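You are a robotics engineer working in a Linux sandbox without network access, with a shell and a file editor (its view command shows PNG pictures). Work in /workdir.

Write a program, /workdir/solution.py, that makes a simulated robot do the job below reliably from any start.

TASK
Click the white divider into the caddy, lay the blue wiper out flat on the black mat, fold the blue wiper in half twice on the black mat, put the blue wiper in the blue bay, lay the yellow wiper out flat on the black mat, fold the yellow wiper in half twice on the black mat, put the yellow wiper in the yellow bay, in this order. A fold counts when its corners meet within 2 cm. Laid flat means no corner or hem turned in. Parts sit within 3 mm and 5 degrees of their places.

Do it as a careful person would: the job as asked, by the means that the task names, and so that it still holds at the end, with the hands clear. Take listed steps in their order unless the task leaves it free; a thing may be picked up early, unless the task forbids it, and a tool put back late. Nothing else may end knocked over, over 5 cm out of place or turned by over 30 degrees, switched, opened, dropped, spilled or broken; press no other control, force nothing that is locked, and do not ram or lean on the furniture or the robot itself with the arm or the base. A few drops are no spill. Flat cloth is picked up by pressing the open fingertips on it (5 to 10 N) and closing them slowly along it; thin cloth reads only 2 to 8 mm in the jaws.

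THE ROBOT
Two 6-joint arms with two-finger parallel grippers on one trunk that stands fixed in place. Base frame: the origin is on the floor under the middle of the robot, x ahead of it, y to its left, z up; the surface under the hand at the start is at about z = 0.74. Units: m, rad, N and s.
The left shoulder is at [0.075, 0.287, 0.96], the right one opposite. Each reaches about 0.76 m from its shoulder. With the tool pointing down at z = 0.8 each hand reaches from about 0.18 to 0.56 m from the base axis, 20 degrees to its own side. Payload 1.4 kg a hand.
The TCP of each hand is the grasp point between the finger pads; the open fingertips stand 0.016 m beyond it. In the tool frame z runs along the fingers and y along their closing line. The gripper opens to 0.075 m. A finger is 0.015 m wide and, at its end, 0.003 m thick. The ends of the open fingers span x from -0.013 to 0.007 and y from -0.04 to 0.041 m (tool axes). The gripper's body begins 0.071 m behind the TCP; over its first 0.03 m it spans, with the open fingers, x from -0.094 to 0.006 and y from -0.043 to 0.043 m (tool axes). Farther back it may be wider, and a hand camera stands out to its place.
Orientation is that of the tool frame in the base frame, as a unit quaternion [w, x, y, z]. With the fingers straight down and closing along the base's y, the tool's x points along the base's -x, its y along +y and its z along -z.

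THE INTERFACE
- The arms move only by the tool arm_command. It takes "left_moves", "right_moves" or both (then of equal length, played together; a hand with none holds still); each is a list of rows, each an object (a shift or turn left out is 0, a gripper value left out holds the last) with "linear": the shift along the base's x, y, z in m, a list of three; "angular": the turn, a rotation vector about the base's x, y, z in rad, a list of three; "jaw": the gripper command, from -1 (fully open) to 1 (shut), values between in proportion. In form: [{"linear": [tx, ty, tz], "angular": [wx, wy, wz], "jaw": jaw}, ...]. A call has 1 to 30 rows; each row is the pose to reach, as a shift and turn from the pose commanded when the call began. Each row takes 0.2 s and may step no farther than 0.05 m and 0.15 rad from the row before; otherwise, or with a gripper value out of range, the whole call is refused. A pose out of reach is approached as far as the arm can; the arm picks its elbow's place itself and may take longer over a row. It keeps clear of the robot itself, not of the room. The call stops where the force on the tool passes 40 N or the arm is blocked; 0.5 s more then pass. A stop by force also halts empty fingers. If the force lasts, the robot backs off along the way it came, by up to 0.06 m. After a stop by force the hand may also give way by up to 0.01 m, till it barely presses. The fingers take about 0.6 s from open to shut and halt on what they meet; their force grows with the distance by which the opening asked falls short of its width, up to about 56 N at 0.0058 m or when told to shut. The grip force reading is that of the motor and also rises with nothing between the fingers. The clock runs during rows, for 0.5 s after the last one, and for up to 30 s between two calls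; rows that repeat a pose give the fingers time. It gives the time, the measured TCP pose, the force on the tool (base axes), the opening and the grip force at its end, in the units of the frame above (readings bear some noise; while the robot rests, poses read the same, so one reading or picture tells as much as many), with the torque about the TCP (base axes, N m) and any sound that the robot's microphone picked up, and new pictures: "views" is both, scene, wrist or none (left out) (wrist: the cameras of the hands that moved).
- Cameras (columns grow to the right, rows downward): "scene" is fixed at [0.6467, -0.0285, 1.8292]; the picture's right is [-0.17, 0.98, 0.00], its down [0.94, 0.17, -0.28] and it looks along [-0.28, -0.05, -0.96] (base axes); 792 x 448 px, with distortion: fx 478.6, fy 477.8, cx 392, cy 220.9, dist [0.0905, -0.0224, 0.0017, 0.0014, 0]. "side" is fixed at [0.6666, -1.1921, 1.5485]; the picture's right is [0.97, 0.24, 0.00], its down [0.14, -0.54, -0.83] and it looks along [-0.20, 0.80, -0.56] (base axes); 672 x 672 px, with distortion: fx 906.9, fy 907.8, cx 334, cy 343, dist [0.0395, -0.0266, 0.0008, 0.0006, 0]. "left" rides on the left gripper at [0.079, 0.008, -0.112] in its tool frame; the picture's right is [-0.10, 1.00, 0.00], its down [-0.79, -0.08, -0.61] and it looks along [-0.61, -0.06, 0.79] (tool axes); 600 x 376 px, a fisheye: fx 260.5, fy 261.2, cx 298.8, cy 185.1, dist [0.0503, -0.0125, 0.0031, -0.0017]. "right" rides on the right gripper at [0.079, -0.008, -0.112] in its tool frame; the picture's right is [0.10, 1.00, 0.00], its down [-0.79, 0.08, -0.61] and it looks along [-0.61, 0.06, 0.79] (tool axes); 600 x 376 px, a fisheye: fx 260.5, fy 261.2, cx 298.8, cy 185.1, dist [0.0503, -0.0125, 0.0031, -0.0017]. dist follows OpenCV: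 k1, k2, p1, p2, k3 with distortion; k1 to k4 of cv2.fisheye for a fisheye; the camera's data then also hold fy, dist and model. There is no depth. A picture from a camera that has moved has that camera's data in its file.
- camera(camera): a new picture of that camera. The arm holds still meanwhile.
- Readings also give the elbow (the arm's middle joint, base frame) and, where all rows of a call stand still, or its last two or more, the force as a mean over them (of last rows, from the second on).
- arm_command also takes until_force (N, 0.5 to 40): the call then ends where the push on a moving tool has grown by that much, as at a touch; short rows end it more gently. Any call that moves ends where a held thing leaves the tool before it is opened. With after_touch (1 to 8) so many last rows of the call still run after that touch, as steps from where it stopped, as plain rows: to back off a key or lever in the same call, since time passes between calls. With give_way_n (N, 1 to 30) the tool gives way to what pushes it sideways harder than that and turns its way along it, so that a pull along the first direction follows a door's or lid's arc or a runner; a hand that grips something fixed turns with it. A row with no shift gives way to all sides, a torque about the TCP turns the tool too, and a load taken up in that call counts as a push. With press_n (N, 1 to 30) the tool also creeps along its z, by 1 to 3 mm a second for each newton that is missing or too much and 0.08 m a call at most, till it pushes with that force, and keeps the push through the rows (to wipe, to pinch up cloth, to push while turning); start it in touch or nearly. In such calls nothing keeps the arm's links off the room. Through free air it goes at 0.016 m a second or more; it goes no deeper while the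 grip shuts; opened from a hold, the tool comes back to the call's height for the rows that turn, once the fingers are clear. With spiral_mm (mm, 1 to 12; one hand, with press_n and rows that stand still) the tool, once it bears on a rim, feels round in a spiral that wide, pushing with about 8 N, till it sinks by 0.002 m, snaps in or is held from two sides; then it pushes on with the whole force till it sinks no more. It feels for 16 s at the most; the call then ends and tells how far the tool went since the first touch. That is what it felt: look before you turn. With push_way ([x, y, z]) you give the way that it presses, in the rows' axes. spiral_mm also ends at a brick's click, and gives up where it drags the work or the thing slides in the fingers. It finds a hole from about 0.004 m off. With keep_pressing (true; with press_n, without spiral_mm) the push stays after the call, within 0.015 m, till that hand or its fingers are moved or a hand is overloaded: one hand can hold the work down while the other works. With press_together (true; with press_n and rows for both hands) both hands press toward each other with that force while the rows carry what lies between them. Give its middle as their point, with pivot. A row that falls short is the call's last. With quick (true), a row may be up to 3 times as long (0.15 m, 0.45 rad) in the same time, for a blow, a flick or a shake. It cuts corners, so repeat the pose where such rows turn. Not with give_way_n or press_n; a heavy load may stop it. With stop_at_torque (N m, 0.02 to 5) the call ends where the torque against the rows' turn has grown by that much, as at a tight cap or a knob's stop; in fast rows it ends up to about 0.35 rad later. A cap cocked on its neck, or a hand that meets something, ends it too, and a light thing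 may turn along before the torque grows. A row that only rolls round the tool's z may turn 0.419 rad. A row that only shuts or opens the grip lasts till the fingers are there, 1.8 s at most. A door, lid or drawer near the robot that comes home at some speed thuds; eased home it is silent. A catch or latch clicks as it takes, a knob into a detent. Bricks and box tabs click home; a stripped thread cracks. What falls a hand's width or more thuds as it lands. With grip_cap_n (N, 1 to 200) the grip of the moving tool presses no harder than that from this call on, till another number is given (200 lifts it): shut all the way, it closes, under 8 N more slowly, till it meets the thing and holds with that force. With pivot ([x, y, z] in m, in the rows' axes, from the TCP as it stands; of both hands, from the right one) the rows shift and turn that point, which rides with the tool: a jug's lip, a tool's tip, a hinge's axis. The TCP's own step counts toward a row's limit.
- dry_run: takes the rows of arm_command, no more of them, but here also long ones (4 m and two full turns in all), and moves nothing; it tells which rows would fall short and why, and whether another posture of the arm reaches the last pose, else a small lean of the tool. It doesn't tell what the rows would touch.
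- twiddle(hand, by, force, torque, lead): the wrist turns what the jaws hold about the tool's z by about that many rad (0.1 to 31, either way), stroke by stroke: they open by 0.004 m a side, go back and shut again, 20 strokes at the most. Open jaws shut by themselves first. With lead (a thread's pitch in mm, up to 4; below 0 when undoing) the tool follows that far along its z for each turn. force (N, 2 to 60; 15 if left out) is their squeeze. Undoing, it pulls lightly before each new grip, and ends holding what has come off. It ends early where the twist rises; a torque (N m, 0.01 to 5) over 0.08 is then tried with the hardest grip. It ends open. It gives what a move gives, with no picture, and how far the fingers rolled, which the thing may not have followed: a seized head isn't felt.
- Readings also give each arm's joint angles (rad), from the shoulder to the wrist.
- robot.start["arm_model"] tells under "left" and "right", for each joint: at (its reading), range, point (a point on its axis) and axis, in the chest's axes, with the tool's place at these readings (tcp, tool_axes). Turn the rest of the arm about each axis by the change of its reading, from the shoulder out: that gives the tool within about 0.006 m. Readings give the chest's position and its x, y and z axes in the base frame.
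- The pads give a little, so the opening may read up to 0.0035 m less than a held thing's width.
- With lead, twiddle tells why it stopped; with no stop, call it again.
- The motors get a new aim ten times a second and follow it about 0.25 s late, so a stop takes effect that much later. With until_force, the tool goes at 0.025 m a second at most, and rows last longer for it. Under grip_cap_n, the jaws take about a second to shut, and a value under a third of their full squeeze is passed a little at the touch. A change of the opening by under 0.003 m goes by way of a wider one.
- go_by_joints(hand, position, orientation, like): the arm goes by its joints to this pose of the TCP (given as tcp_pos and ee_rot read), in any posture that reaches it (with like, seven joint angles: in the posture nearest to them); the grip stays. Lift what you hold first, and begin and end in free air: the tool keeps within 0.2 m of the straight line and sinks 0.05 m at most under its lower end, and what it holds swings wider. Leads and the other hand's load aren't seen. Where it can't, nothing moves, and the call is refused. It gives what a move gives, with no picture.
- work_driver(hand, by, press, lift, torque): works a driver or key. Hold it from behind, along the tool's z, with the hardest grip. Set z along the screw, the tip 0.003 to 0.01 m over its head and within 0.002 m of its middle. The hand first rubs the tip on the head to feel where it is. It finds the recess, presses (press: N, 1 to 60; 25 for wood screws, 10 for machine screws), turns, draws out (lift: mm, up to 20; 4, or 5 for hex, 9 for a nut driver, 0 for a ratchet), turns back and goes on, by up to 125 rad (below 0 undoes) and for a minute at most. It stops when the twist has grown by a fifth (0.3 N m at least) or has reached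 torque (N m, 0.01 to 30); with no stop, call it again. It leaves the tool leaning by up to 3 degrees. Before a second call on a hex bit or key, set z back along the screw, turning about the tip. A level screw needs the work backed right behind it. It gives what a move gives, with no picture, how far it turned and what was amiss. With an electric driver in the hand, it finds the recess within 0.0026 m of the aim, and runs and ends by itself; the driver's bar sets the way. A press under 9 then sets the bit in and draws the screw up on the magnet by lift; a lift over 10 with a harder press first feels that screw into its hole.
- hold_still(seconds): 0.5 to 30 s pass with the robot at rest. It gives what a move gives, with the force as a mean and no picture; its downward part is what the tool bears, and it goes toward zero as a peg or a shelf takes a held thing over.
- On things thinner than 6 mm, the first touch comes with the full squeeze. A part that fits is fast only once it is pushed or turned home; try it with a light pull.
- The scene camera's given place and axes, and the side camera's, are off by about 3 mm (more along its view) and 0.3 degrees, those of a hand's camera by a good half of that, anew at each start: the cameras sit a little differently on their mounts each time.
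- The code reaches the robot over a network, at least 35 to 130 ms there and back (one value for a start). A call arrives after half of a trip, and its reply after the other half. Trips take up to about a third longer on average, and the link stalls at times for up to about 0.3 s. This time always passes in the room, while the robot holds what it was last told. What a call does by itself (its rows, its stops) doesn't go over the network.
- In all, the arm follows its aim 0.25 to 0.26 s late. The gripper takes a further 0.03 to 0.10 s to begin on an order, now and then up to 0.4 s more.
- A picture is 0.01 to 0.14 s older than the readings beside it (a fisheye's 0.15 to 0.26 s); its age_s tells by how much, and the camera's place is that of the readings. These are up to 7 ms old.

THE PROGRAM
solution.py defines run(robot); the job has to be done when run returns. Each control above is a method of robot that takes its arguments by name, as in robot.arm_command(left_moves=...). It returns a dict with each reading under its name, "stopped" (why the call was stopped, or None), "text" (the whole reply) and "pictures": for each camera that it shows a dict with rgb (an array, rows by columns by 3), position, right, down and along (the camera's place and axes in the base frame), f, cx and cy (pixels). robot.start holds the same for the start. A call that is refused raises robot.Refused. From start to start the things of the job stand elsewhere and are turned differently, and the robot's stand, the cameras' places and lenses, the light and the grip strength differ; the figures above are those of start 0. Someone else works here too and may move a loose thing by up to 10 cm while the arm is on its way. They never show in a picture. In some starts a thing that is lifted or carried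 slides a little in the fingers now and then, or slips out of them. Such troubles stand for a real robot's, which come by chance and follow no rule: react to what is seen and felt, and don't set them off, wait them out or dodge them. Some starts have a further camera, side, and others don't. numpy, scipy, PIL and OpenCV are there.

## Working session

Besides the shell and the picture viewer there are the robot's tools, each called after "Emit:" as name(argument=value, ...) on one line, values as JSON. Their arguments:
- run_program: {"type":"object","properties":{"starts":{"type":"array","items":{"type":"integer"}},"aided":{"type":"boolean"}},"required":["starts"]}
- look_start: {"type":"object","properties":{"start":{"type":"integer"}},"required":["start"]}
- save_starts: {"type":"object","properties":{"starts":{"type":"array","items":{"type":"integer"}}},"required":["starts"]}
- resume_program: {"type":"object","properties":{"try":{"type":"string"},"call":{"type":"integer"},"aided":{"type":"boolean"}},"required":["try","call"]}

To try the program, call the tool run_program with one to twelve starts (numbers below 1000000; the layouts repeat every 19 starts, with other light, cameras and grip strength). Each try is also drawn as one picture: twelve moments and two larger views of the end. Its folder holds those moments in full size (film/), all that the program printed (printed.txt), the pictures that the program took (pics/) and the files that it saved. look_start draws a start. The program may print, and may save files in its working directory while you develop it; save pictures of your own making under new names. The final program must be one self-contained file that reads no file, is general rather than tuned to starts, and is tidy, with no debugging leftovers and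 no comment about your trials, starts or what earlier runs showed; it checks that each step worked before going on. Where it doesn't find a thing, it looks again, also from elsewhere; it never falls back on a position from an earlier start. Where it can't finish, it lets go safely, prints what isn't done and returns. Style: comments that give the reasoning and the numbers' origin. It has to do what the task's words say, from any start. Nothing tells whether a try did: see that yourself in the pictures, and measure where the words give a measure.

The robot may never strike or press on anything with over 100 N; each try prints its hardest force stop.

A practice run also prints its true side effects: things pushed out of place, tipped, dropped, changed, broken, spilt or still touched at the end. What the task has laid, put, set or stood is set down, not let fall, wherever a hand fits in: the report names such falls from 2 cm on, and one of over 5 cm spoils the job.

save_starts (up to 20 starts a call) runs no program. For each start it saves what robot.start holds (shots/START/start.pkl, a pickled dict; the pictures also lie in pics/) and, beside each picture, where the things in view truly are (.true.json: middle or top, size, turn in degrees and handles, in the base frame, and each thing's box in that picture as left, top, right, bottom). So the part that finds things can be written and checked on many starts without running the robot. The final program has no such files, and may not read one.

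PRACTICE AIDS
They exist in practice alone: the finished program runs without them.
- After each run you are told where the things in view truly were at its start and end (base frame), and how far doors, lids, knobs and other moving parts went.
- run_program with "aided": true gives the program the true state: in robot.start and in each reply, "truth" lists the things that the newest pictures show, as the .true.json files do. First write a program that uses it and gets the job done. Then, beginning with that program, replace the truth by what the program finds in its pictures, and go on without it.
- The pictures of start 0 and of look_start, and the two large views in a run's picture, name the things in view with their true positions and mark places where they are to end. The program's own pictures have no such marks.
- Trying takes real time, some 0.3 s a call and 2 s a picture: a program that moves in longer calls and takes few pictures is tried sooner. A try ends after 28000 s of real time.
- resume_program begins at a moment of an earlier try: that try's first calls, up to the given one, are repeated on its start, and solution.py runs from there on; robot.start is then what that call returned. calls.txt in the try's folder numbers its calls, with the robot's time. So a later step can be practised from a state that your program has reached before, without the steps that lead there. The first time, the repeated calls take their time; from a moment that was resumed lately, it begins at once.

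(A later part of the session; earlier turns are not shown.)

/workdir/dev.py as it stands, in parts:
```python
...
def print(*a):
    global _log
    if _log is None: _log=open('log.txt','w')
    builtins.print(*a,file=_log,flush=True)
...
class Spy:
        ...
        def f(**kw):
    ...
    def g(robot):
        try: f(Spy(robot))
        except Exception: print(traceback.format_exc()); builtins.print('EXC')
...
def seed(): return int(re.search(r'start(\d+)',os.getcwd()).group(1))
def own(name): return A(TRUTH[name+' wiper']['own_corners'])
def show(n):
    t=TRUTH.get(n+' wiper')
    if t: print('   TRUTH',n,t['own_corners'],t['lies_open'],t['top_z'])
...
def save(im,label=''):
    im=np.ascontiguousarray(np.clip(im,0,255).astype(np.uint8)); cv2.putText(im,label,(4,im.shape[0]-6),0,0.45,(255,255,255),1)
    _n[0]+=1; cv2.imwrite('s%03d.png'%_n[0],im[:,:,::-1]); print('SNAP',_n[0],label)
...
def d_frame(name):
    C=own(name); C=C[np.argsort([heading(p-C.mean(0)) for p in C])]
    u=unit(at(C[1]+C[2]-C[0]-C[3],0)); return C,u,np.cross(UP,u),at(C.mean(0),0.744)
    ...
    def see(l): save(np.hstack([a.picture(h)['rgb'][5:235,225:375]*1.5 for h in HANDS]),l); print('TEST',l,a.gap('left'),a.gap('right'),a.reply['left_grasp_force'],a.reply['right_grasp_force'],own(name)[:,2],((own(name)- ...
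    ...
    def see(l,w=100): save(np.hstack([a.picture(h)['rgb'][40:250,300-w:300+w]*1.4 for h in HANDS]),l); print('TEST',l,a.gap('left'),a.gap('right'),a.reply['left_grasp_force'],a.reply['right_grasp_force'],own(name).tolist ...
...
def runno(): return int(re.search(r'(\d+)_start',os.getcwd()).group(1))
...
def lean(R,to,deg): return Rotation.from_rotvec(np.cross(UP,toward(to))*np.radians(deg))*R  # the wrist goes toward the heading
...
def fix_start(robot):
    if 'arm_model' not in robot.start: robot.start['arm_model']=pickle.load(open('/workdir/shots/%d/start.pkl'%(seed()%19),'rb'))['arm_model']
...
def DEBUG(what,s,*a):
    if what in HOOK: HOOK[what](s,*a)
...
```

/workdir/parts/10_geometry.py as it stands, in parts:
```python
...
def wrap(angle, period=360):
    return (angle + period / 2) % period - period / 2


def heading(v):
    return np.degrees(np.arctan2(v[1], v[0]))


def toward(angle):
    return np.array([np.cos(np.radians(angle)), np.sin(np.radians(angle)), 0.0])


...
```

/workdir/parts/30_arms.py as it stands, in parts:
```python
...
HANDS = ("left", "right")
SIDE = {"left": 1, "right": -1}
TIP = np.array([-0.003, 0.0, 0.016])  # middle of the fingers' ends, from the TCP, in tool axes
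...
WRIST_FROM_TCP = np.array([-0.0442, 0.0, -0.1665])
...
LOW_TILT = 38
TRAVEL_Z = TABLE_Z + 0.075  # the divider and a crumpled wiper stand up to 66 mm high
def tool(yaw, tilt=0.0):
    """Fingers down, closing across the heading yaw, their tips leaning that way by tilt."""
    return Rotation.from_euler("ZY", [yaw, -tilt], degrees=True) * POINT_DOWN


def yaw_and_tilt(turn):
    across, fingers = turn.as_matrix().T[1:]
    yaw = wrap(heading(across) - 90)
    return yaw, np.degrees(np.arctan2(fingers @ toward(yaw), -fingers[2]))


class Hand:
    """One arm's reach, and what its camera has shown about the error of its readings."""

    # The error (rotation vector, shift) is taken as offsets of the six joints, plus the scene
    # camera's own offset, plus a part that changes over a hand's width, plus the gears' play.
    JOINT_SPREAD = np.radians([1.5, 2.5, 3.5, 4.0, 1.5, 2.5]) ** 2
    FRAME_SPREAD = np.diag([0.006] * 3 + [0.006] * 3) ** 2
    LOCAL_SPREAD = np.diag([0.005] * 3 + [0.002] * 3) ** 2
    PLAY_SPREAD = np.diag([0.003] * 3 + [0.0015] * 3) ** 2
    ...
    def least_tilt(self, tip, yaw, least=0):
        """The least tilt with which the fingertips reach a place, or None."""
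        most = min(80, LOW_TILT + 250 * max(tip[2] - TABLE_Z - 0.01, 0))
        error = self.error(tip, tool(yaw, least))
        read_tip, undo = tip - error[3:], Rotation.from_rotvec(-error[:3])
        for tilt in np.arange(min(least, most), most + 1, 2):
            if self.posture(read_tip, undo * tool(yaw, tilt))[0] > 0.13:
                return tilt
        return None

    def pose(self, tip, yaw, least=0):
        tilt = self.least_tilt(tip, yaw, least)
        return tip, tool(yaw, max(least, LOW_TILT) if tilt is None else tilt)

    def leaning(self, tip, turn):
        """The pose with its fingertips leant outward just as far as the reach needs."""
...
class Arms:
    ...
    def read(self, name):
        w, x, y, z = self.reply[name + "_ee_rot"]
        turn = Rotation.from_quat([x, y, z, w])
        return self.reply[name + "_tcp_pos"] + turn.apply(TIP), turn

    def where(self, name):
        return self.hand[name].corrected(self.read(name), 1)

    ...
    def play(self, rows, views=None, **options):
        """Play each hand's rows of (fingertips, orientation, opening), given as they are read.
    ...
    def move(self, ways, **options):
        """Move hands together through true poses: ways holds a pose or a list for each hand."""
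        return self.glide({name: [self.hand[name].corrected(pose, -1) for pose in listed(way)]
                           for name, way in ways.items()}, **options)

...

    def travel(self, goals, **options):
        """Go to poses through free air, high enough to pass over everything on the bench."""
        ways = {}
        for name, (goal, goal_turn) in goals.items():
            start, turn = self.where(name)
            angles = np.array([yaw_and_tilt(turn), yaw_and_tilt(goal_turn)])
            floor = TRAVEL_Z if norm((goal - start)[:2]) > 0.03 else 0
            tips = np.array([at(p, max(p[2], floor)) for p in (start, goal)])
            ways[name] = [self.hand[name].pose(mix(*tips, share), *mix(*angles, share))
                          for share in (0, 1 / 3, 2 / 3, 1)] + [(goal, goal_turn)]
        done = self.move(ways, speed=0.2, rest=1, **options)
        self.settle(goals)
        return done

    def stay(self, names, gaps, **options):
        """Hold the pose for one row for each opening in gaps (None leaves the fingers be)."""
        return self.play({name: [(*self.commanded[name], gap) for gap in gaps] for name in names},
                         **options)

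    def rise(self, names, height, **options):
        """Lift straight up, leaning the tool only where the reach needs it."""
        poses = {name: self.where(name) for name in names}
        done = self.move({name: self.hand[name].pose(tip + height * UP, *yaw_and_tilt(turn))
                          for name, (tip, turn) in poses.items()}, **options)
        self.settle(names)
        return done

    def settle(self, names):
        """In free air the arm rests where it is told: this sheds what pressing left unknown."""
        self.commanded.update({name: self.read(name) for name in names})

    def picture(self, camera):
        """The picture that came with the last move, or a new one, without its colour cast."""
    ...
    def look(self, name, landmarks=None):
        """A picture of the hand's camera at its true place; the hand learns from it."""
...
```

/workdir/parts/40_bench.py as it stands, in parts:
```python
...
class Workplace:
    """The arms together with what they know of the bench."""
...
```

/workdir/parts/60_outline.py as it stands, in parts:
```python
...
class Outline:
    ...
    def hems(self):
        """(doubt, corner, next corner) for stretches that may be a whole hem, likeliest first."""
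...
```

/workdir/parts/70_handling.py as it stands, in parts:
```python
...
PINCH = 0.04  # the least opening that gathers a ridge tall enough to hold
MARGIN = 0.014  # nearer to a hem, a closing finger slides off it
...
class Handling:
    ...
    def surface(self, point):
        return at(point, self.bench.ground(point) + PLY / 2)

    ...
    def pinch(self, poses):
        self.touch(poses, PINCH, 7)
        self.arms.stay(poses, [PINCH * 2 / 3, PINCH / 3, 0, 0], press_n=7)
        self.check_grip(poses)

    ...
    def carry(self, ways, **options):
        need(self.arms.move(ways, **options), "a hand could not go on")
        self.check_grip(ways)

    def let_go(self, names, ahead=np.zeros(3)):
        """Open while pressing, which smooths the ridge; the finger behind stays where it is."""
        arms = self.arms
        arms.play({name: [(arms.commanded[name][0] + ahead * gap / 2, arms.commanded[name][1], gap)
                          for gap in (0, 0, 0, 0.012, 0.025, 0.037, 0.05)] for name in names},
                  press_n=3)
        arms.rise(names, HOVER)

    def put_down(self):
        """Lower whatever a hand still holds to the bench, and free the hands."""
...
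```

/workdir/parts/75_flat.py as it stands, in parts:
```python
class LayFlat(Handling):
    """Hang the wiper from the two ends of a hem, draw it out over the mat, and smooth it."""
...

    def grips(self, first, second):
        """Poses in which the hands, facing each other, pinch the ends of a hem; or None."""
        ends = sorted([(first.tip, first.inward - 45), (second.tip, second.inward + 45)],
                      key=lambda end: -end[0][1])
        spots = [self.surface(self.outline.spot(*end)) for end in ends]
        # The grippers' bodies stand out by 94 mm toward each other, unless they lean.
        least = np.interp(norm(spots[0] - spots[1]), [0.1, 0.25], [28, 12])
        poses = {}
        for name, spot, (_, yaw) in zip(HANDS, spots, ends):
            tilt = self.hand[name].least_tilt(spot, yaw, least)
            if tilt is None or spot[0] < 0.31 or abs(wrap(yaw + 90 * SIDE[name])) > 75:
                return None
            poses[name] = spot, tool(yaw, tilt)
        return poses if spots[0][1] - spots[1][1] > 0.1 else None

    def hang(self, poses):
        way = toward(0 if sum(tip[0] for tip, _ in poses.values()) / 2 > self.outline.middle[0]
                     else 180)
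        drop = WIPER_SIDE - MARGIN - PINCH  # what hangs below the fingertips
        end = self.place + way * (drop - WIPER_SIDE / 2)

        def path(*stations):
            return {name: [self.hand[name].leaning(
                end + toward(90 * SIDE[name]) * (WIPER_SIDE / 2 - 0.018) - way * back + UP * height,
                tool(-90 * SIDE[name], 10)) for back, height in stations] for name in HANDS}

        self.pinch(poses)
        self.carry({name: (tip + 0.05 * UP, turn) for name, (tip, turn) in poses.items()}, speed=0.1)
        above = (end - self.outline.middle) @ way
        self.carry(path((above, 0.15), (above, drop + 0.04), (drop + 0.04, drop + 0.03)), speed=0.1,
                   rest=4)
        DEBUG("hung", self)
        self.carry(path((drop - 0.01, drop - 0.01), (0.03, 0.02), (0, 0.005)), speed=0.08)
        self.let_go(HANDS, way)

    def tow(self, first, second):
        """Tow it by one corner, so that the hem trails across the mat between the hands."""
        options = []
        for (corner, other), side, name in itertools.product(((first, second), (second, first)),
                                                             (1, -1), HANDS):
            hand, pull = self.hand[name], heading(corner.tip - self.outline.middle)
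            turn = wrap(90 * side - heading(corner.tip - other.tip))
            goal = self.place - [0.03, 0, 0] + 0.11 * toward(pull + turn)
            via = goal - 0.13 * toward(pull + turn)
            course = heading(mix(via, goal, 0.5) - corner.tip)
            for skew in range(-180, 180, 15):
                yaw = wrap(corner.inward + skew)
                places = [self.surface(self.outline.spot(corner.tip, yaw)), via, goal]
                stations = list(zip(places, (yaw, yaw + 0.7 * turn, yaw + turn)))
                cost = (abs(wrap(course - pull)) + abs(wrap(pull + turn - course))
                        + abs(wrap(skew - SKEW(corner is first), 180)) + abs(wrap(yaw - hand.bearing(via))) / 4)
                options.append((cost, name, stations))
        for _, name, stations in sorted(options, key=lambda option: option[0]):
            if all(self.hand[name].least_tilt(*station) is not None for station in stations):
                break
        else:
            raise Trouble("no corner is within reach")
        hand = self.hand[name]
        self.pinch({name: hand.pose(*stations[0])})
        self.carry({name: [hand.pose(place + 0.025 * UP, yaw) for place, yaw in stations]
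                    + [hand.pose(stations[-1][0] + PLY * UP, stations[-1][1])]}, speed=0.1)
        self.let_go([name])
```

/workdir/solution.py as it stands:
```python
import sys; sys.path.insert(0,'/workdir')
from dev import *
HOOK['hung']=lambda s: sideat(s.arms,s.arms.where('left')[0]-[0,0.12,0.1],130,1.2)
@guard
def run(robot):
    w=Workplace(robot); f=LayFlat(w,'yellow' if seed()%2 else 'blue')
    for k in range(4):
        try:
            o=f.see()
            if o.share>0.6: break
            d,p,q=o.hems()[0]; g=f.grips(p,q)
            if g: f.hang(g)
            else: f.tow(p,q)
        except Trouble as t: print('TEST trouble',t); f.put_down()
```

View /workdir/tmp/a.png

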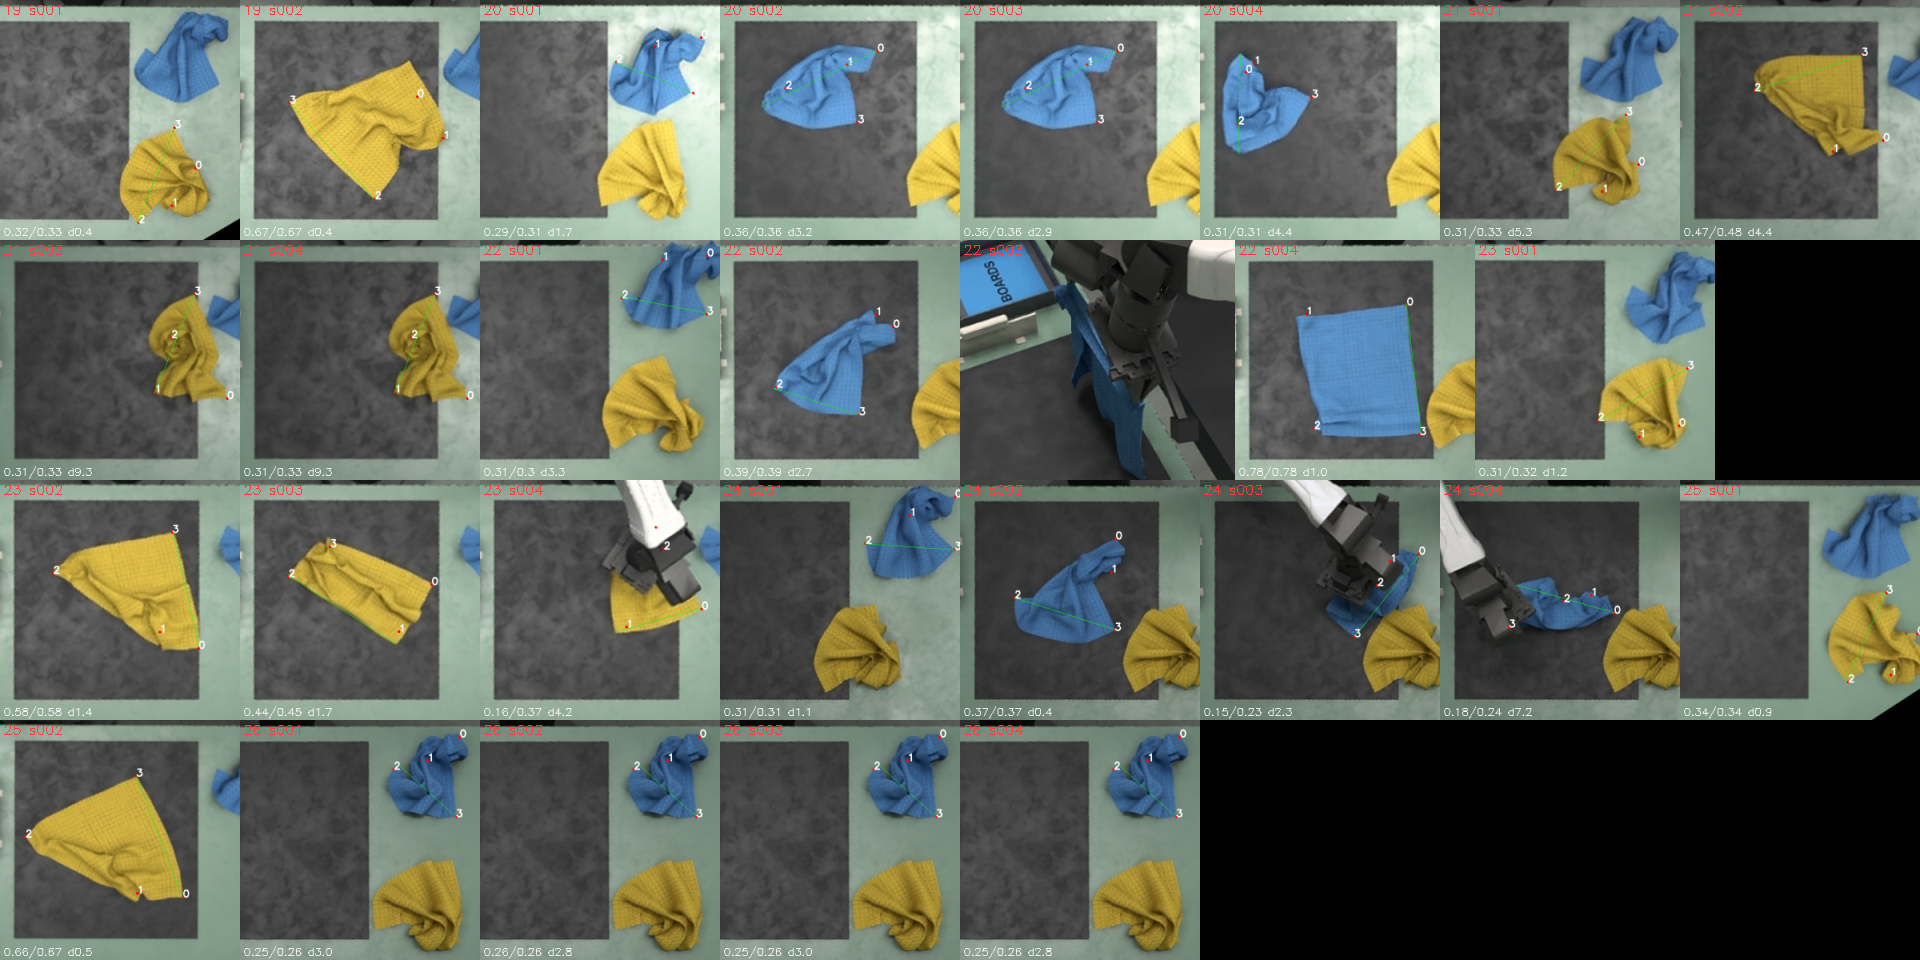

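```bash
cd /workdir && grep -l dry_run runs/*/solution.py | head; for d in $(grep -l dry_run runs/*/solution.py | xargs -n1 dirname); do echo $d; head -c 700 $d/log.txt $d/printed.txt 2>/dev/null; done | head -50; grep -B1 ">>" runs/059_start2[034]/log.txt | cut -c1-190 | grep -v "^--" | cut -d: -f2- | cut -c1-150 | head -40
```

```text
runs/002_start0/solution.py
runs/022_start0/solution.py
runs/022_start1/solution.py
runs/022_start2/solution.py
runs/022_start4/solution.py
runs/002_start0
==> runs/002_start0/printed.txt <==
/workdir/runs/002_start0 True
[{'name': 'white divider', 'centre': [0.473, -0.329, 0.771], 'size': [0.179, 0.028, 0.062], 'yaw': -3.0, 'tilt': 0, 'foot_top_z': [0.74, 0.802]}, {'name': 'blue wiper', 'centre': [0.311, 0.233, 0.759], 'corners': [[0.251, 0.325, 0.741], [0.232, 0.234, 0.741], [0.375, 0.124, 0.742], [0.39, 0.306, 0.743]], 'top_z': 0.806, 'own_corners': [[0.251, 0.325, 0.741], [0.273, 0.221, 0.741], [0.31, 0.146, 0.741], [0.39, 0.306, 0.743]], 'lies_open': 0.31}, {'name': 'black mat', 'top': [0.47, -0.09, 0.743], 'size': [0.4, 0.43], 'yaw': -90.0}, {'name': 'blue bay', 'top': [0.356, -0.46, 0.744], 'size': [0.178, 0.18], 'yaw': -90.0}, {'name': 'yellow wiper', 'centre': [0.608, 0.runs/022_start0
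==> runs/022_start0/log.txt <==
#1  t2(+2.0) | l [0.3566, 0.3004, 0.876] F[-0.5, 0.3, 0.6] gap 75.0 g0 | r [0.3556, -0.2999, 0.8745] F[-3.5, -0.5, 1.3] gap 75.1 g0

==> runs/022_start0/printed.txt <==
runs/022_start1
==> runs/022_start1/log.txt <==
#1  t2(+1.6) | l [0.3574, 0.2994, 0.8784] F[0.8, 0.5, 1.8] gap 74.9 g0 | r [0.3561, -0.2997, 0.878] F[-3.1, -0.9, -0.5] gap 74.9 g0

==> runs/022_start1/printed.txt <==
runs/022_start2
==> runs/022_start2/log.txt <==
#1  t2(+1.8) | l [0.3563, 0.2994, 0.8774] F[0.0, 0.4, -0.1] gap 75.0 g0 | r [0.3571, -0.299, 0.8768] F[-1.6, 0.4, 0.0] gap 74.7 g0

==> runs/022_start2/printed.txt <==
runs/022_start4
==> runs/022_start4/log.txt <==
#1  t2(+2.2) | l [0.3568, 0.2981, 0.8754] F[-2.0, -1.2, 0.1] gap 74.7 g0 | r [0.3575, -0.2998, 0.8757] F[0.2, -0.1, 1.1] gap 74.8 g0

==> runs/022_start4/printed.txt <==
runs/059_start20/log.txt-#11 overview/park/travel/glide t41(+3.5) | l [0.2225, 0.3304, 0.9049] F[0.7, -0.5, -0.5] gap 50.1 g0
      >> left hand out of reach, approached as far as the arm can: row 15 (row 15: the arm would meet the robot's body; short by 0.004 m and 0.017 rad
runs/059_start20/log.txt-#12 w/pinch/touch/travel/glide t43(+1.7) | l [0.2222, 0.3303, 0.9049] F[1.3, 0.0, 1.4] gap 40.0 g0
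      >> left hand out of reach, approached as far as the arm can: row 2 (row 2: the arm would meet the robot's body; short by 0.011 m and 0.105 rad)
runs/059_start20/log.txt-#24 overview/park/travel/glide t86(+4.0) | l [0.1961, 0.3781, 0.9155] F[-0.8, -0.4, -0.1] gap 50.1 g0
      >> left hand out of reach, approached as far as the arm can: row 17 (row 17: the arm would meet the robot's body; short by 0.022 m and 0.035 rad
runs/059_start23/log.txt-#19 overview/park/travel/glide t63(+3.6) | l [0.1837, 0.2829, 0.8959] F[0.2, -0.2, -1.9] gap 49.9 g0
      >> left hand out of reach, approached as far as the arm can: row 15 (row 15: the arm would meet the robot's body; short by 0.035 m and 0.052 rad
runs/059_start23/log.txt-#28 overview/park/travel/glide t87(+0.9) | l [0.1834, 0.2837, 0.8958] F[0.8, -0.1, 0.0] gap 49.9 g0 | r [0.355, -0.0275, 0.83
      >> left hand out of reach, approached as far as the arm can: row 2 (row 2: the arm would meet the robot's body; short by 0.015 m and 0.017 rad)
runs/059_start24/log.txt-#11 overview/park/travel/glide t36(+3.6) | l [0.2256, 0.328, 0.9035] F[-2.0, 0.1, -0.6] gap 50.3 g0
      >> left hand out of reach, approached as far as the arm can: row 15 (row 15: the arm would meet the robot's body; short by 0.015 m and 0.035 rad
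runs/059_start24/log.txt-#20 overview/park/travel/glide t63(+1.2) | l [0.2258, 0.3292, 0.9033] F[-0.1, -0.4, 0.6] gap 50.3 g0 | r [0.3708, 0.0957, 0.8
      >> left hand out of reach, approached as far as the arm can: row 3 (row 3: the arm would meet the robot's body; short by 0.012 m and 0.035 rad)
runs/059_start24/log.txt-#28 overview/park/travel/glide t89(+1.0) | l [0.2256, 0.3294, 0.9032] F[0.7, 0.5, -1.1] gap 50.3 g0 | r [0.4349, -0.1256, 0.8
      >> left hand out of reach, approached as far as the arm can: row 2 (row 2: the arm would meet the robot's body; short by 0.016 m and 0.035 rad)
```

```bash
cd /workdir && python3 - <<'E'
p='parts/30_arms.py'; s=open(p).read()
a=s.index('    def travel(self'); b=s.index('    def stay(self')
s=s[:a]+'''    def travel(self, goals, **options):
        """Go to poses in arcs round the shoulders, high enough to pass over everything."""
        ways = {}
        for name, (goal, goal_turn) in goals.items():
            hand, ends = self.hand[name], (self.where(name), (goal, goal_turn))
            floor = TRAVEL_Z if norm((goal - ends[0][0])[:2]) > 0.03 else 0
            ends = [(hand.bearing(tip), norm((tip - hand.base)[:2]), max(tip[2], floor),
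                     *yaw_and_tilt(turn)) for tip, turn in ends]
            ways[name] = [hand.leaning(at(hand.base + radius * toward(bearing), z), tool(yaw, tilt))
                          for bearing, radius, z, yaw, tilt in np.linspace(*ends, 5)]
            ways[name].append((goal, goal_turn))
        done = self.move(ways, speed=0.22, rest=1, **options)
        self.settle(goals)
        return done

'''+s[b:]
s=s.replace('''        most = min(80, LOW_TILT''','''        if self.bearing(tip) * SIDE[self.name] < -57:
            return None  # farther across, the forearm would meet the trunk
        most = min(80, LOW_TILT''')
s=s.replace('''        done = self.move({name: self.hand[name].pose(tip + height * UP, *yaw_and_tilt(turn))''','''        done = self.move({name: self.hand[name].leaning(tip + height * UP, turn)''')
s=s.replace('''class Hand:''','''def hands_apart(poses):
    """Whether two grippers keep clear, each taken as 5 cm balls round body, camera and wrist."""
    balls = np.array([(-0.055, 0, -0.09), (0, 0, -0.09), (0.06, 0, -0.115), WRIST_FROM_TCP])
    one, other = (tip + turn.apply(balls - TIP) for tip, turn in poses)
    return norm(one[:, None] - other, axis=-1).min() > 0.1


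class Hand:''')
open(p,'w').write(s)
p='parts/75_flat.py'; s=open(p).read()
a=s.index('    def grips(self'); b=s.index('    def tow(self')
s=s[:a]+'''    def grips(self, first, second):
        """For each hand a pinch at its end of a hem: (pose, yaw once spread, hem used up)."""
        ends = sorted([(first.tip, first.inward - 45), (second.tip, second.inward + 45)],
                      key=lambda end: -end[0][1])
        if ends[0][0][1] - ends[1][0][1] < 0.1:
            return None
        options = {name: [] for name in HANDS}
        for name, (tip, hem) in zip(HANDS, ends):
            for skew in (0, 45, 90):  # a ridge along the hem lets the cloth hang without pleats
                yaw = wrap(hem + skew * SIDE[name])
                spot = self.surface(self.outline.spot(tip, yaw))
                used = (spot - tip) @ toward(hem) + PINCH / 2 * np.sin(np.radians(skew))
                for least in (10, 20, 30):
                    tilt = self.hand[name].least_tilt(spot, yaw, least)
                    if tilt is not None:
                        options[name].append((abs(skew - HSKEW()) + tilt, (spot, tool(yaw, tilt)),
                                              (skew - 90) * SIDE[name], used))
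        pairs = [pair for pair in itertools.product(*options.values())
                 if hands_apart(option[1] for option in pair)]
        best = min(pairs, key=lambda pair: pair[0][0] + pair[1][0], default=None)
        return best and {name: option[1:] for name, option in zip(HANDS, best)}

    def hang(self, grips):
        poses = {name: grip[0] for name, grip in grips.items()}
        left, right = (poses[name][0] for name in HANDS)
        way = toward(0 if np.cross(left - right, self.outline.middle - right)[2] > 0 else 180)
        drop = WIPER_SIDE - MARGIN - PINCH * min(abs(toward(g[1])[1]) for g in grips.values())
        end = self.place + way * (drop - WIPER_SIDE / 2)

        def path(*stations):
            return {name: [self.hand[name].leaning(
                end + toward(90 * SIDE[name]) * (WIPER_SIDE / 2 - used) - way * back + UP * height,
                tool(yaw, 10)) for back, height in stations] for name, (_, yaw, used) in grips.items()}

        self.pinch(poses)
        self.carry({name: (tip + 0.05 * UP, turn) for name, (tip, turn) in poses.items()}, speed=0.1)
        above = (end - self.outline.middle) @ way
        self.carry(path((above, 0.15), (above, drop + 0.04), (drop + 0.04, drop + 0.03)), speed=0.1,
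                   rest=4)
        DEBUG("hung", self)
        self.carry(path((drop - 0.01, drop - 0.01), (0.03, 0.02), (0, 0.005)), speed=0.08)
        self.let_go(HANDS, way)

'''+s[b:]
s=s.replace("abs(wrap(pull + turn - course))","abs(wrap(pull + turn - course)) / 2")
open(p,'w').write(s)
p='parts/70_handling.py'; s=open(p).read()
s=s.replace('''        arms.play({name: [(arms.commanded[name][0] + ahead * gap / 2, arms.commanded[name][1], gap)
                          for gap in (0, 0, 0, 0.012, 0.025, 0.037, 0.05)] for name in names},
                  press_n=3)''','''        rows = {}
        for name in names:
            tip, turn = arms.commanded[name]
            line = at(turn.apply([0, 1, 0]), 0)
            rows[name] = [(tip + line * (line @ ahead) * gap / 2, turn, gap)
                          for gap in (0, 0, 0, 0.012, 0.025, 0.037, 0.05)]
        arms.play(rows, press_n=3)''')
open(p,'w').write(s)
E
sed -i '/^SKEW=/d' dev.py; cat >> dev.py <<'E'
SKEW=lambda first: (45 if first else -45)
HSKEW=lambda: 0 if seed()%4<2 else 90
E
cat > solution.py <<'E'
import sys; sys.path.insert(0,'/workdir')
from dev import *
@guard
def run(robot):
    w=Workplace(robot); f=LayFlat(w,'yellow' if seed()%2 else 'blue')
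    for k in range(5):
        try:
            o=f.see()
            if o.share>0.95 or k==4: break
            L=[(d,p,q,f.grips(p,q)) for d,p,q in o.hems()[:6]]; d,p,q,g=min(L,key=lambda x:x[0]+4*(x[3] is None))
            if g: f.hang(g)
            else: f.tow(p,q)
        except Trouble as t: print('TEST trouble',t); f.put_down()
E
python3 -c "import dev"
```

```text
(no output)
```

Emit:
run_program(starts=[19,20,21,22,23,24,25,26], aided=true)

```text
start 19: the program ran to its end; ended at 171 s after 45 calls; force stops 0; side effects: none; picture: runs/060_start19/film.png
truly, at the start (base frame, m): white divider middle [0.473, -0.329, 0.771], turned -3.0 degrees; blue wiper middle [0.311, 0.233, 0.759], its own corners [[0.251, 0.325, 0.741], [0.273, 0.221, 0.741], [0.31, 0.146, 0.741], [0.39, 0.306, 0.743]], 31% lying open; black mat top [0.47, -0.09, 0.743], turned -90.0 degrees; blue bay top [0.356, -0.46, 0.744], turned -90.0 degrees; yellow wiper middle [0.608, 0.206, 0.757], its own corners [[0.574, 0.253, 0.741], [0.655, 0.202, 0.741], [0.692, 0.13, 0.741], [0.486, 0.208, 0.741]], 33% lying open; yellow bay top [0.544, -0.46, 0.744], turned -90.0 degrees; wiper caddy middle [0.45, -0.46, 0.758], turned -90.0 degrees
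truly, at the end (base frame, m): white divider middle [0.473, -0.329, 0.771], turned -3.0 degrees; blue wiper middle [0.311, 0.233, 0.759], its own corners [[0.251, 0.325, 0.741], [0.273, 0.221, 0.741], [0.31, 0.146, 0.741], [0.391, 0.306, 0.743]], 31% lying open; black mat top [0.47, -0.09, 0.743], turned -90.0 degrees; blue bay top [0.356, -0.46, 0.744], turned -90.0 degrees; yellow wiper middle [0.457, -0.059, 0.747], its own corners [[0.6, 0.081, 0.744], [0.517, -0.162, 0.744], [0.313, -0.179, 0.745], [0.322, 0.07, 0.744]], 89% lying open; yellow bay top [0.544, -0.46, 0.744], turned -90.0 degrees; wiper caddy middle [0.45, -0.46, 0.758], turned -90.0 degrees; folded blue t-shirt middle [0.452, 0.801, 0.769], turned -89.0 degrees; folded blue t-shirt middle [0.46, 0.792, 0.749], turned -91.0 degrees

start 20: the program ran to its end; ended at 162 s after 43 calls; force stops 0; side effects: none; picture: runs/060_start20/film.png
truly, at the start (base frame, m): white divider middle [0.438, -0.227, 0.771], turned 1.0 degrees; blue wiper middle [0.395, 0.321, 0.76], its own corners [[0.341, 0.409, 0.741], [0.361, 0.308, 0.741], [0.394, 0.225, 0.741], [0.461, 0.392, 0.743]], 31% lying open; black mat top [0.52, 0.01, 0.743], turned -90.0 degrees; blue bay top [0.406, -0.36, 0.744], turned -90.0 degrees; yellow wiper middle [0.654, 0.312, 0.756], its own corners [[0.636, 0.361, 0.741], [0.703, 0.306, 0.741], [0.707, 0.198, 0.75], [0.52, 0.35, 0.741]], 36% lying open; yellow bay top [0.594, -0.36, 0.744], turned -90.0 degrees; wiper caddy middle [0.5, -0.36, 0.758], turned -90.0 degrees
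truly, at the end (base frame, m): white divider middle [0.438, -0.227, 0.771], turned 1.0 degrees; blue wiper middle [0.462, -0.007, 0.745], its own corners [[0.326, 0.132, 0.744], [0.323, -0.149, 0.744], [0.607, -0.148, 0.744], [0.585, 0.129, 0.751]], 94% lying open; black mat top [0.52, 0.01, 0.743], turned -90.0 degrees; blue bay top [0.406, -0.36, 0.744], turned -90.0 degrees; yellow wiper middle [0.654, 0.312, 0.756], its own corners [[0.636, 0.361, 0.741], [0.703, 0.306, 0.741], [0.707, 0.198, 0.75], [0.52, 0.351, 0.741]], 36% lying open; yellow bay top [0.594, -0.36, 0.744], turned -90.0 degrees

start 21: the program ran to its end; ended at 169 s after 42 calls; force stops 0; side effects: none; picture: runs/060_start21/film.png
truly, at the start (base frame, m): white divider middle [0.424, -0.333, 0.771], turned 2.0 degrees; blue wiper middle [0.321, 0.248, 0.762], its own corners [[0.276, 0.338, 0.741], [0.282, 0.236, 0.741], [0.331, 0.142, 0.741], [0.39, 0.315, 0.743]], 30% lying open; black mat top [0.47, -0.09, 0.743], turned -90.0 degrees; blue bay top [0.356, -0.46, 0.744], turned -90.0 degrees; yellow wiper middle [0.576, 0.195, 0.758], its own corners [[0.566, 0.26, 0.741], [0.625, 0.181, 0.741], [0.621, 0.081, 0.744], [0.458, 0.233, 0.741]], 33% lying open; yellow bay top [0.544, -0.46, 0.744], turned -90.0 degrees; wiper caddy middle [0.45, -0.46, 0.758], turned -90.0 degrees
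truly, at the end (base frame, m): white divider middle [0.424, -0.333, 0.771], turned 2.0 degrees; blue wiper middle [0.321, 0.247, 0.762], its own corners [[0.276, 0.338, 0.741], [0.282, 0.236, 0.741], [0.33, 0.143, 0.741], [0.39, 0.315, 0.743]], 30% lying open; black mat top [0.47, -0.09, 0.743], turned -90.0 degrees; blue bay top [0.356, -0.46, 0.744], turned -90.0 degrees; yellow wiper middle [0.458, -0.042, 0.745], its own corners [[0.589, 0.109, 0.744], [0.599, -0.177, 0.744], [0.319, -0.186, 0.744], [0.358, 0.064, 0.744]], 89% lying open; yellow bay top [0.544, -0.46, 0.744], turned -90.0 degrees; wiper caddy middle [0.45, -0.46, 0.758], turned -90.0 degrees; folded blue t-shirt middle [0.452, 0.801, 0.769], turned -89.0 degrees

start 22: the program ran to its end; ended at 147 s after 39 calls; force stops 0; side effects: none; picture: runs/060_start22/film.png
truly, at the start (base frame, m): white divider middle [0.37, -0.37, 0.771], turned 0.0 degrees; blue wiper middle [0.247, 0.204, 0.76], its own corners [[0.194, 0.272, 0.741], [0.202, 0.175, 0.741], [0.285, 0.087, 0.741], [0.32, 0.271, 0.743]], 30% lying open; black mat top [0.42, -0.14, 0.743], turned -90.0 degrees; blue bay top [0.306, -0.51, 0.744], turned -90.0 degrees; yellow wiper middle [0.544, 0.17, 0.757], its own corners [[0.505, 0.233, 0.741], [0.6, 0.185, 0.741], [0.614, 0.068, 0.748], [0.411, 0.177, 0.741]], 36% lying open; yellow bay top [0.494, -0.51, 0.744], turned -90.0 degrees; wiper caddy middle [0.4, -0.51, 0.758], turned -90.0 degrees
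truly, at the end (base frame, m): white divider middle [0.37, -0.37, 0.771], turned 0.0 degrees; blue wiper middle [0.452, -0.119, 0.749], its own corners [[0.318, 0.021, 0.745], [0.357, -0.155, 0.747], [0.548, -0.223, 0.744], [0.57, 0.017, 0.744]], 77% lying open; black mat top [0.42, -0.14, 0.743], turned -90.0 degrees; blue bay top [0.306, -0.51, 0.744], turned -90.0 degrees; yellow wiper middle [0.544, 0.17, 0.757], its own corners [[0.505, 0.233, 0.741], [0.6, 0.185, 0.741], [0.614, 0.068, 0.748], [0.41, 0.176, 0.741]], 36% lying open; yellow bay top [0.494, -0.51, 0.744], turned -90.0 degrees; wiper caddy middle [0.4, -0.51, 0.758], turned -90.0 degrees; folded blue t-shirt middle [0.402, 0.751, 0.769], turned -89.0 degrees; folded blue t-shirt middle [0.41, 0.742, 0.749], turned -91.0 degrees

start 23: the program ran to its end; ended at 158 s after 44 calls; force stops 0; side effects: none; picture: runs/060_start23/film.png
truly, at the start (base frame, m): white divider middle [0.428, -0.382, 0.771], turned -3.0 degrees; blue wiper middle [0.319, 0.212, 0.76], its own corners [[0.259, 0.302, 0.741], [0.279, 0.21, 0.741], [0.308, 0.121, 0.741], [0.396, 0.278, 0.743]], 29% lying open; black mat top [0.47, -0.14, 0.743], turned -90.0 degrees; blue bay top [0.356, -0.51, 0.744], turned -90.0 degrees; yellow wiper middle [0.588, 0.162, 0.758], its own corners [[0.612, 0.222, 0.743], [0.636, 0.136, 0.741], [0.6, 0.046, 0.745], [0.488, 0.24, 0.741]], 32% lying open; yellow bay top [0.544, -0.51, 0.744], turned -90.0 degrees; wiper caddy middle [0.45, -0.51, 0.758], turned -90.0 degrees
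truly, at the end (base frame, m): white divider middle [0.428, -0.382, 0.771], turned -3.0 degrees; blue wiper middle [0.319, 0.212, 0.76], its own corners [[0.259, 0.302, 0.741], [0.279, 0.21, 0.741], [0.308, 0.122, 0.741], [0.404, 0.277, 0.743]], 29% lying open; black mat top [0.47, -0.14, 0.743], turned -90.0 degrees; blue bay top [0.356, -0.51, 0.744], turned -90.0 degrees; yellow wiper middle [0.451, -0.104, 0.748], its own corners [[0.562, 0.028, 0.744], [0.531, -0.228, 0.744], [0.307, -0.222, 0.744], [0.309, 0.018, 0.744]], 84% lying open; yellow bay top [0.544, -0.51, 0.744], turned -90.0 degrees; wiper caddy middle [0.45, -0.51, 0.758], turned -90.0 degrees; folded blue t-shirt middle [0.452, 0.751, 0.769], turned -89.0 degrees; folded blue t-shirt middle [0.46, 0.742, 0.749], turned -91.0 degrees

start 24: the program ran to its end; ended at 145 s after 40 calls; force stops 0; side effects: none; picture: runs/060_start24/film.png
truly, at the start (base frame, m): white divider middle [0.347, -0.28, 0.771], turned 1.0 degrees; blue wiper middle [0.259, 0.297, 0.759], its own corners [[0.196, 0.389, 0.741], [0.236, 0.291, 0.741], [0.297, 0.195, 0.741], [0.31, 0.388, 0.743]], 31% lying open; black mat top [0.42, -0.04, 0.743], turned -90.0 degrees; blue bay top [0.306, -0.41, 0.744], turned -90.0 degrees; yellow wiper middle [0.544, 0.201, 0.758], its own corners [[0.528, 0.255, 0.746], [0.593, 0.209, 0.741], [0.62, 0.108, 0.745], [0.427, 0.216, 0.741]], 33% lying open; yellow bay top [0.494, -0.41, 0.744], turned -90.0 degrees; wiper caddy middle [0.4, -0.41, 0.758], turned -90.0 degrees
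truly, at the end (base frame, m): white divider middle [0.347, -0.28, 0.771], turned 1.0 degrees; blue wiper middle [0.452, -0.036, 0.747], its own corners [[0.386, 0.065, 0.744], [0.354, -0.114, 0.747], [0.554, -0.129, 0.747], [0.566, 0.114, 0.746]], 67% lying open; black mat top [0.42, -0.04, 0.743], turned -90.0 degrees; blue bay top [0.306, -0.41, 0.744], turned -90.0 degrees; yellow wiper middle [0.553, 0.201, 0.758], its own corners [[0.528, 0.255, 0.746], [0.593, 0.21, 0.741], [0.645, 0.16, 0.744], [0.426, 0.178, 0.741]], 31% lying open; yellow bay top [0.494, -0.41, 0.744], turned -90.0 degrees; wiper caddy middle [0.4, -0.41, 0.758], turned -90.0 degrees; folded blue t-shirt middle [0.402, 0.851, 0.769], turned -89.0 degrees; folded blue t-shirt middle [0.41, 0.842, 0.749], turned -91.0 degrees

start 25: the program ran to its end; ended at 161 s after 43 calls; force stops 0; side effects: none; picture: runs/060_start25/film.png
truly, at the start (base frame, m): white divider middle [0.374, -0.18, 0.771], turned 0.0 degrees; blue wiper middle [0.258, 0.406, 0.758], its own corners [[0.194, 0.498, 0.741], [0.236, 0.398, 0.741], [0.264, 0.302, 0.741], [0.332, 0.482, 0.743]], 32% lying open; black mat top [0.42, 0.06, 0.743], turned -90.0 degrees; blue bay top [0.306, -0.31, 0.744], turned -90.0 degrees; yellow wiper middle [0.522, 0.423, 0.757], its own corners [[0.493, 0.494, 0.741], [0.582, 0.436, 0.741], [0.597, 0.344, 0.741], [0.404, 0.427, 0.741]], 34% lying open; yellow bay top [0.494, -0.31, 0.744], turned -90.0 degrees; wiper caddy middle [0.4, -0.31, 0.758], turned -90.0 degrees
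truly, at the end (base frame, m): white divider middle [0.374, -0.18, 0.771], turned 0.0 degrees; blue wiper middle [0.258, 0.406, 0.758], its own corners [[0.194, 0.498, 0.741], [0.236, 0.398, 0.741], [0.264, 0.302, 0.741], [0.333, 0.481, 0.743]], 32% lying open; black mat top [0.42, 0.06, 0.743], turned -90.0 degrees; blue bay top [0.306, -0.31, 0.744], turned -90.0 degrees; yellow wiper middle [0.469, 0.025, 0.745], its own corners [[0.6, 0.17, 0.748], [0.596, -0.11, 0.744], [0.405, -0.122, 0.744], [0.399, 0.162, 0.744]], 86% lying open; yellow bay top [0.494, -0.31, 0.744], turned -90.0 degrees; wiper caddy middle [0.4, -0.31, 0.758], turned -90.0 degrees

start 26: the program ran to its end; ended at 150 s after 41 calls; force stops 0; side effects: none; picture: runs/060_start26/film.png
truly, at the start (base frame, m): white divider middle [0.396, -0.275, 0.771], turned 0.0 degrees; blue wiper middle [0.325, 0.29, 0.763], its own corners [[0.246, 0.356, 0.741], [0.298, 0.286, 0.741], [0.316, 0.213, 0.741], [0.419, 0.348, 0.744]], 26% lying open; black mat top [0.47, -0.04, 0.743], turned -90.0 degrees; blue bay top [0.356, -0.41, 0.744], turned -90.0 degrees; yellow wiper middle [0.635, 0.287, 0.757], its own corners [[0.626, 0.358, 0.741], [0.681, 0.268, 0.741], [0.664, 0.173, 0.745], [0.512, 0.341, 0.741]], 35% lying open; yellow bay top [0.544, -0.41, 0.744], turned -90.0 degrees; wiper caddy middle [0.45, -0.41, 0.758], turned -90.0 degrees
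truly, at the end (base frame, m): white divider middle [0.396, -0.275, 0.771], turned 0.0 degrees; blue wiper middle [0.472, -0.016, 0.748], its own corners [[0.408, -0.163, 0.744], [0.564, -0.087, 0.744], [0.594, 0.124, 0.744], [0.318, 0.089, 0.758]], 81% lying open; black mat top [0.47, -0.04, 0.743], turned -90.0 degrees; blue bay top [0.356, -0.41, 0.744], turned -90.0 degrees; yellow wiper middle [0.635, 0.287, 0.757], its own corners [[0.626, 0.358, 0.741], [0.681, 0.268, 0.741], [0.664, 0.173, 0.745], [0.512, 0.341, 0.741]], 35% lying open; yellow bay top [0.544, -0.41, 0.744], turned -90.0 degrees; wiper caddy middle [0.45, -0.41, 0.758], turned -90.0 degrees
```

```bash
cd /workdir && ./lg 060 195 '>>|rouble|Error|line ' 30
```

```text
15:38:51
TEST trouble it is not in the fingers
      >> left hand out of reach, approached as far as the arm can: row 7 (row 7: the arm can't take that pose from this posture; short by 0.004 m and 0.0 rad)
      >> left hand out of reach, approached as far as the arm can: row 7 (row 7: the arm can't take that pose from this posture; short by 0.002 m and 0.0 rad)
      >> right hand out of reach, approached as far as the arm can: row 2 (row 2: the arm would meet the other arm; short by 0.005 m and 0.0 rad)
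TEST trouble a hand was blocked
      >> left hand out of reach, approached as far as the arm can: row 3 (row 3: the arm would meet the other arm; short by 0.006 m and 0.0 rad)
      >> stopped in row 2 (right hand): the held thing left the tool; the commanded pose is now the measured one
TEST trouble it is not in the fingers
45 171.5 s arm_command
43 162.2 s arm_command
42 169.2 s arm_command
39 146.6 s arm_command
44 158.0 s arm_command
40 144.6 s arm_command
43 160.7 s arm_command
41 149.5 s arm_command
```

View /workdir/tmp/a.png

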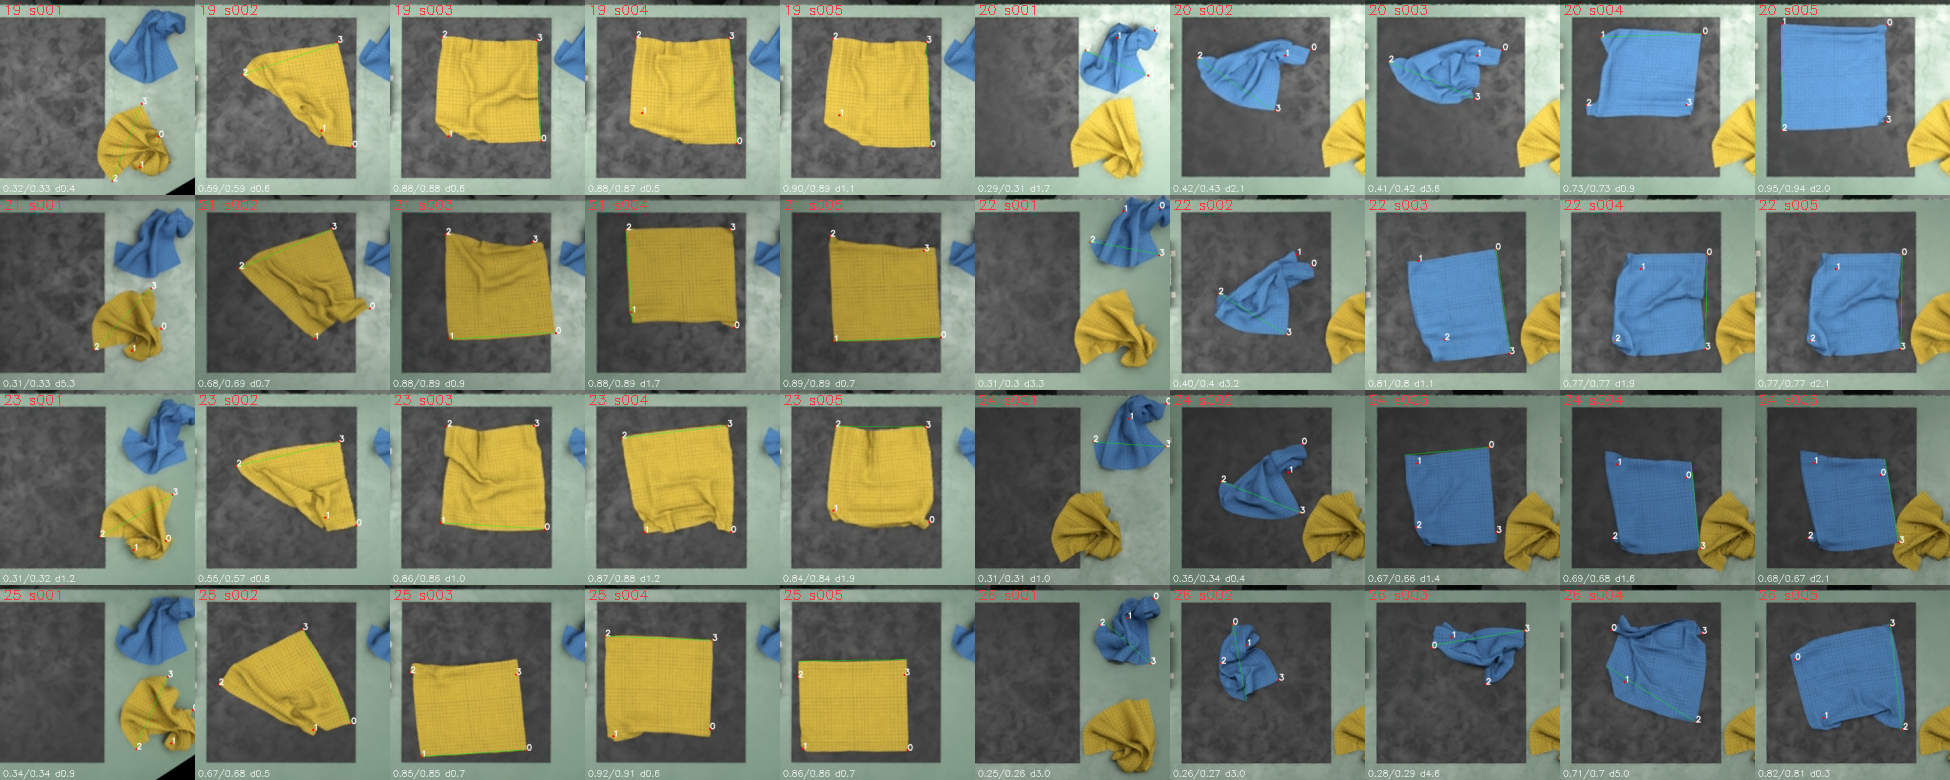

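```bash
cd /workdir && cat > solution.py <<'E'
import sys; sys.path.insert(0,'/workdir')
from dev import *
@guard
def run(robot):
    fix_start(robot); w=Workplace(robot); f=LayFlat(w,'blue'); a=w.arms
    T={61:[(28,10,10,8,2),(22,10,10,8,2),(28,10,25,8,2),(22,10,25,8,2),(32,-4,10,7,0),(32,-4,25,7,0)],
       62:[(28,10,10,14,0),(28,3,10,8,0),(34,10,25,8,0),(28,10,25,12,4),(28,-8,10,7,0),(34,-8,25,7,0)]}[runno()]
    for bite,out,tilt,F,roll in T:
        C,u,v,mid=d_frame('blue'); bite/=1e3; out/=1e3; gap=bite+out; P={}
        for h,i in(('left',3),('right',0)):
            s=SIDE[h]; P[h]=(at(C[i],0.7445)-s*v*0.018+u*(bite-gap/2),lean(tool(heading(-s*v),tilt),heading(-u),roll))
        a.travel({h:(p+0.07*UP,R) for h,(p,R) in P.items()},gap=gap,views='wrist'); [a.look(h) for h in P]
        a.move({h:[(p+.015*UP,R),(p+.002*UP,R)] for h,(p,R) in P.items()},speed=0.06); a.stay(P,[None]*4,press_n=F)
        a.play({h:[(a.commanded[h][0]+0.9*u*(gap-g)/2*(out>0),a.commanded[h][1],g) for g in list(np.linspace(gap,0,5)[1:])+[0]] for h in P},press_n=F)
        g0=[a.gap(h) for h in P]; a.rise(P,0.04,speed=0.08,views='wrist')
        print('TEST',bite,out,tilt,F,roll,g0,[a.gap(h) for h in P],own('blue')[:,2]); save(np.hstack([a.picture(h)['rgb'][80:240,215:385]*1.3 for h in HANDS]),'%g %g %g'%(bite,out,tilt))
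        a.stay(P,[0.025,0.05,0.05,0.05]); a.rise(P,0.04,views='wrist'); show('blue')
E
```

```text
(no output)
```

Emit:
resume_program(try="013_start2", call=46, aided=true)

```text
start 2: the program ran to its end; ended at 233 s after 45 calls; force stops 0; side effects: none; picture: runs/061_start2/film.png
truly, at the start (base frame, m): white divider middle [0.424, -0.333, 0.771], turned 2.0 degrees; blue wiper middle [0.321, 0.248, 0.762], its own corners [[0.276, 0.338, 0.741], [0.282, 0.236, 0.741], [0.331, 0.142, 0.741], [0.39, 0.315, 0.743]], 30% lying open; black mat top [0.47, -0.09, 0.743], turned -90.0 degrees; blue bay top [0.356, -0.46, 0.744], turned -90.0 degrees; yellow wiper middle [0.576, 0.195, 0.758], its own corners [[0.566, 0.26, 0.741], [0.625, 0.181, 0.741], [0.621, 0.081, 0.744], [0.458, 0.233, 0.741]], 33% lying open; yellow bay top [0.544, -0.46, 0.744], turned -90.0 degrees; wiper caddy middle [0.45, -0.46, 0.758], turned -90.0 degrees
truly, at the end (base frame, m): white divider middle [0.424, -0.333, 0.771], turned 2.0 degrees; blue wiper middle [0.359, -0.139, 0.745], its own corners [[0.225, 0.005, 0.749], [0.211, -0.264, 0.742], [0.486, -0.288, 0.748], [0.51, -0.007, 0.744]], 96% lying open; black mat top [0.47, -0.09, 0.743], turned -90.0 degrees; blue bay top [0.356, -0.46, 0.744], turned -90.0 degrees; yellow wiper middle [0.576, 0.195, 0.758], its own corners [[0.566, 0.26, 0.741], [0.625, 0.181, 0.741], [0.621, 0.081, 0.744], [0.458, 0.233, 0.741]], 33% lying open; yellow bay top [0.544, -0.46, 0.744], turned -90.0 degrees; wiper caddy middle [0.45, -0.46, 0.758], turned -90.0 degrees
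```

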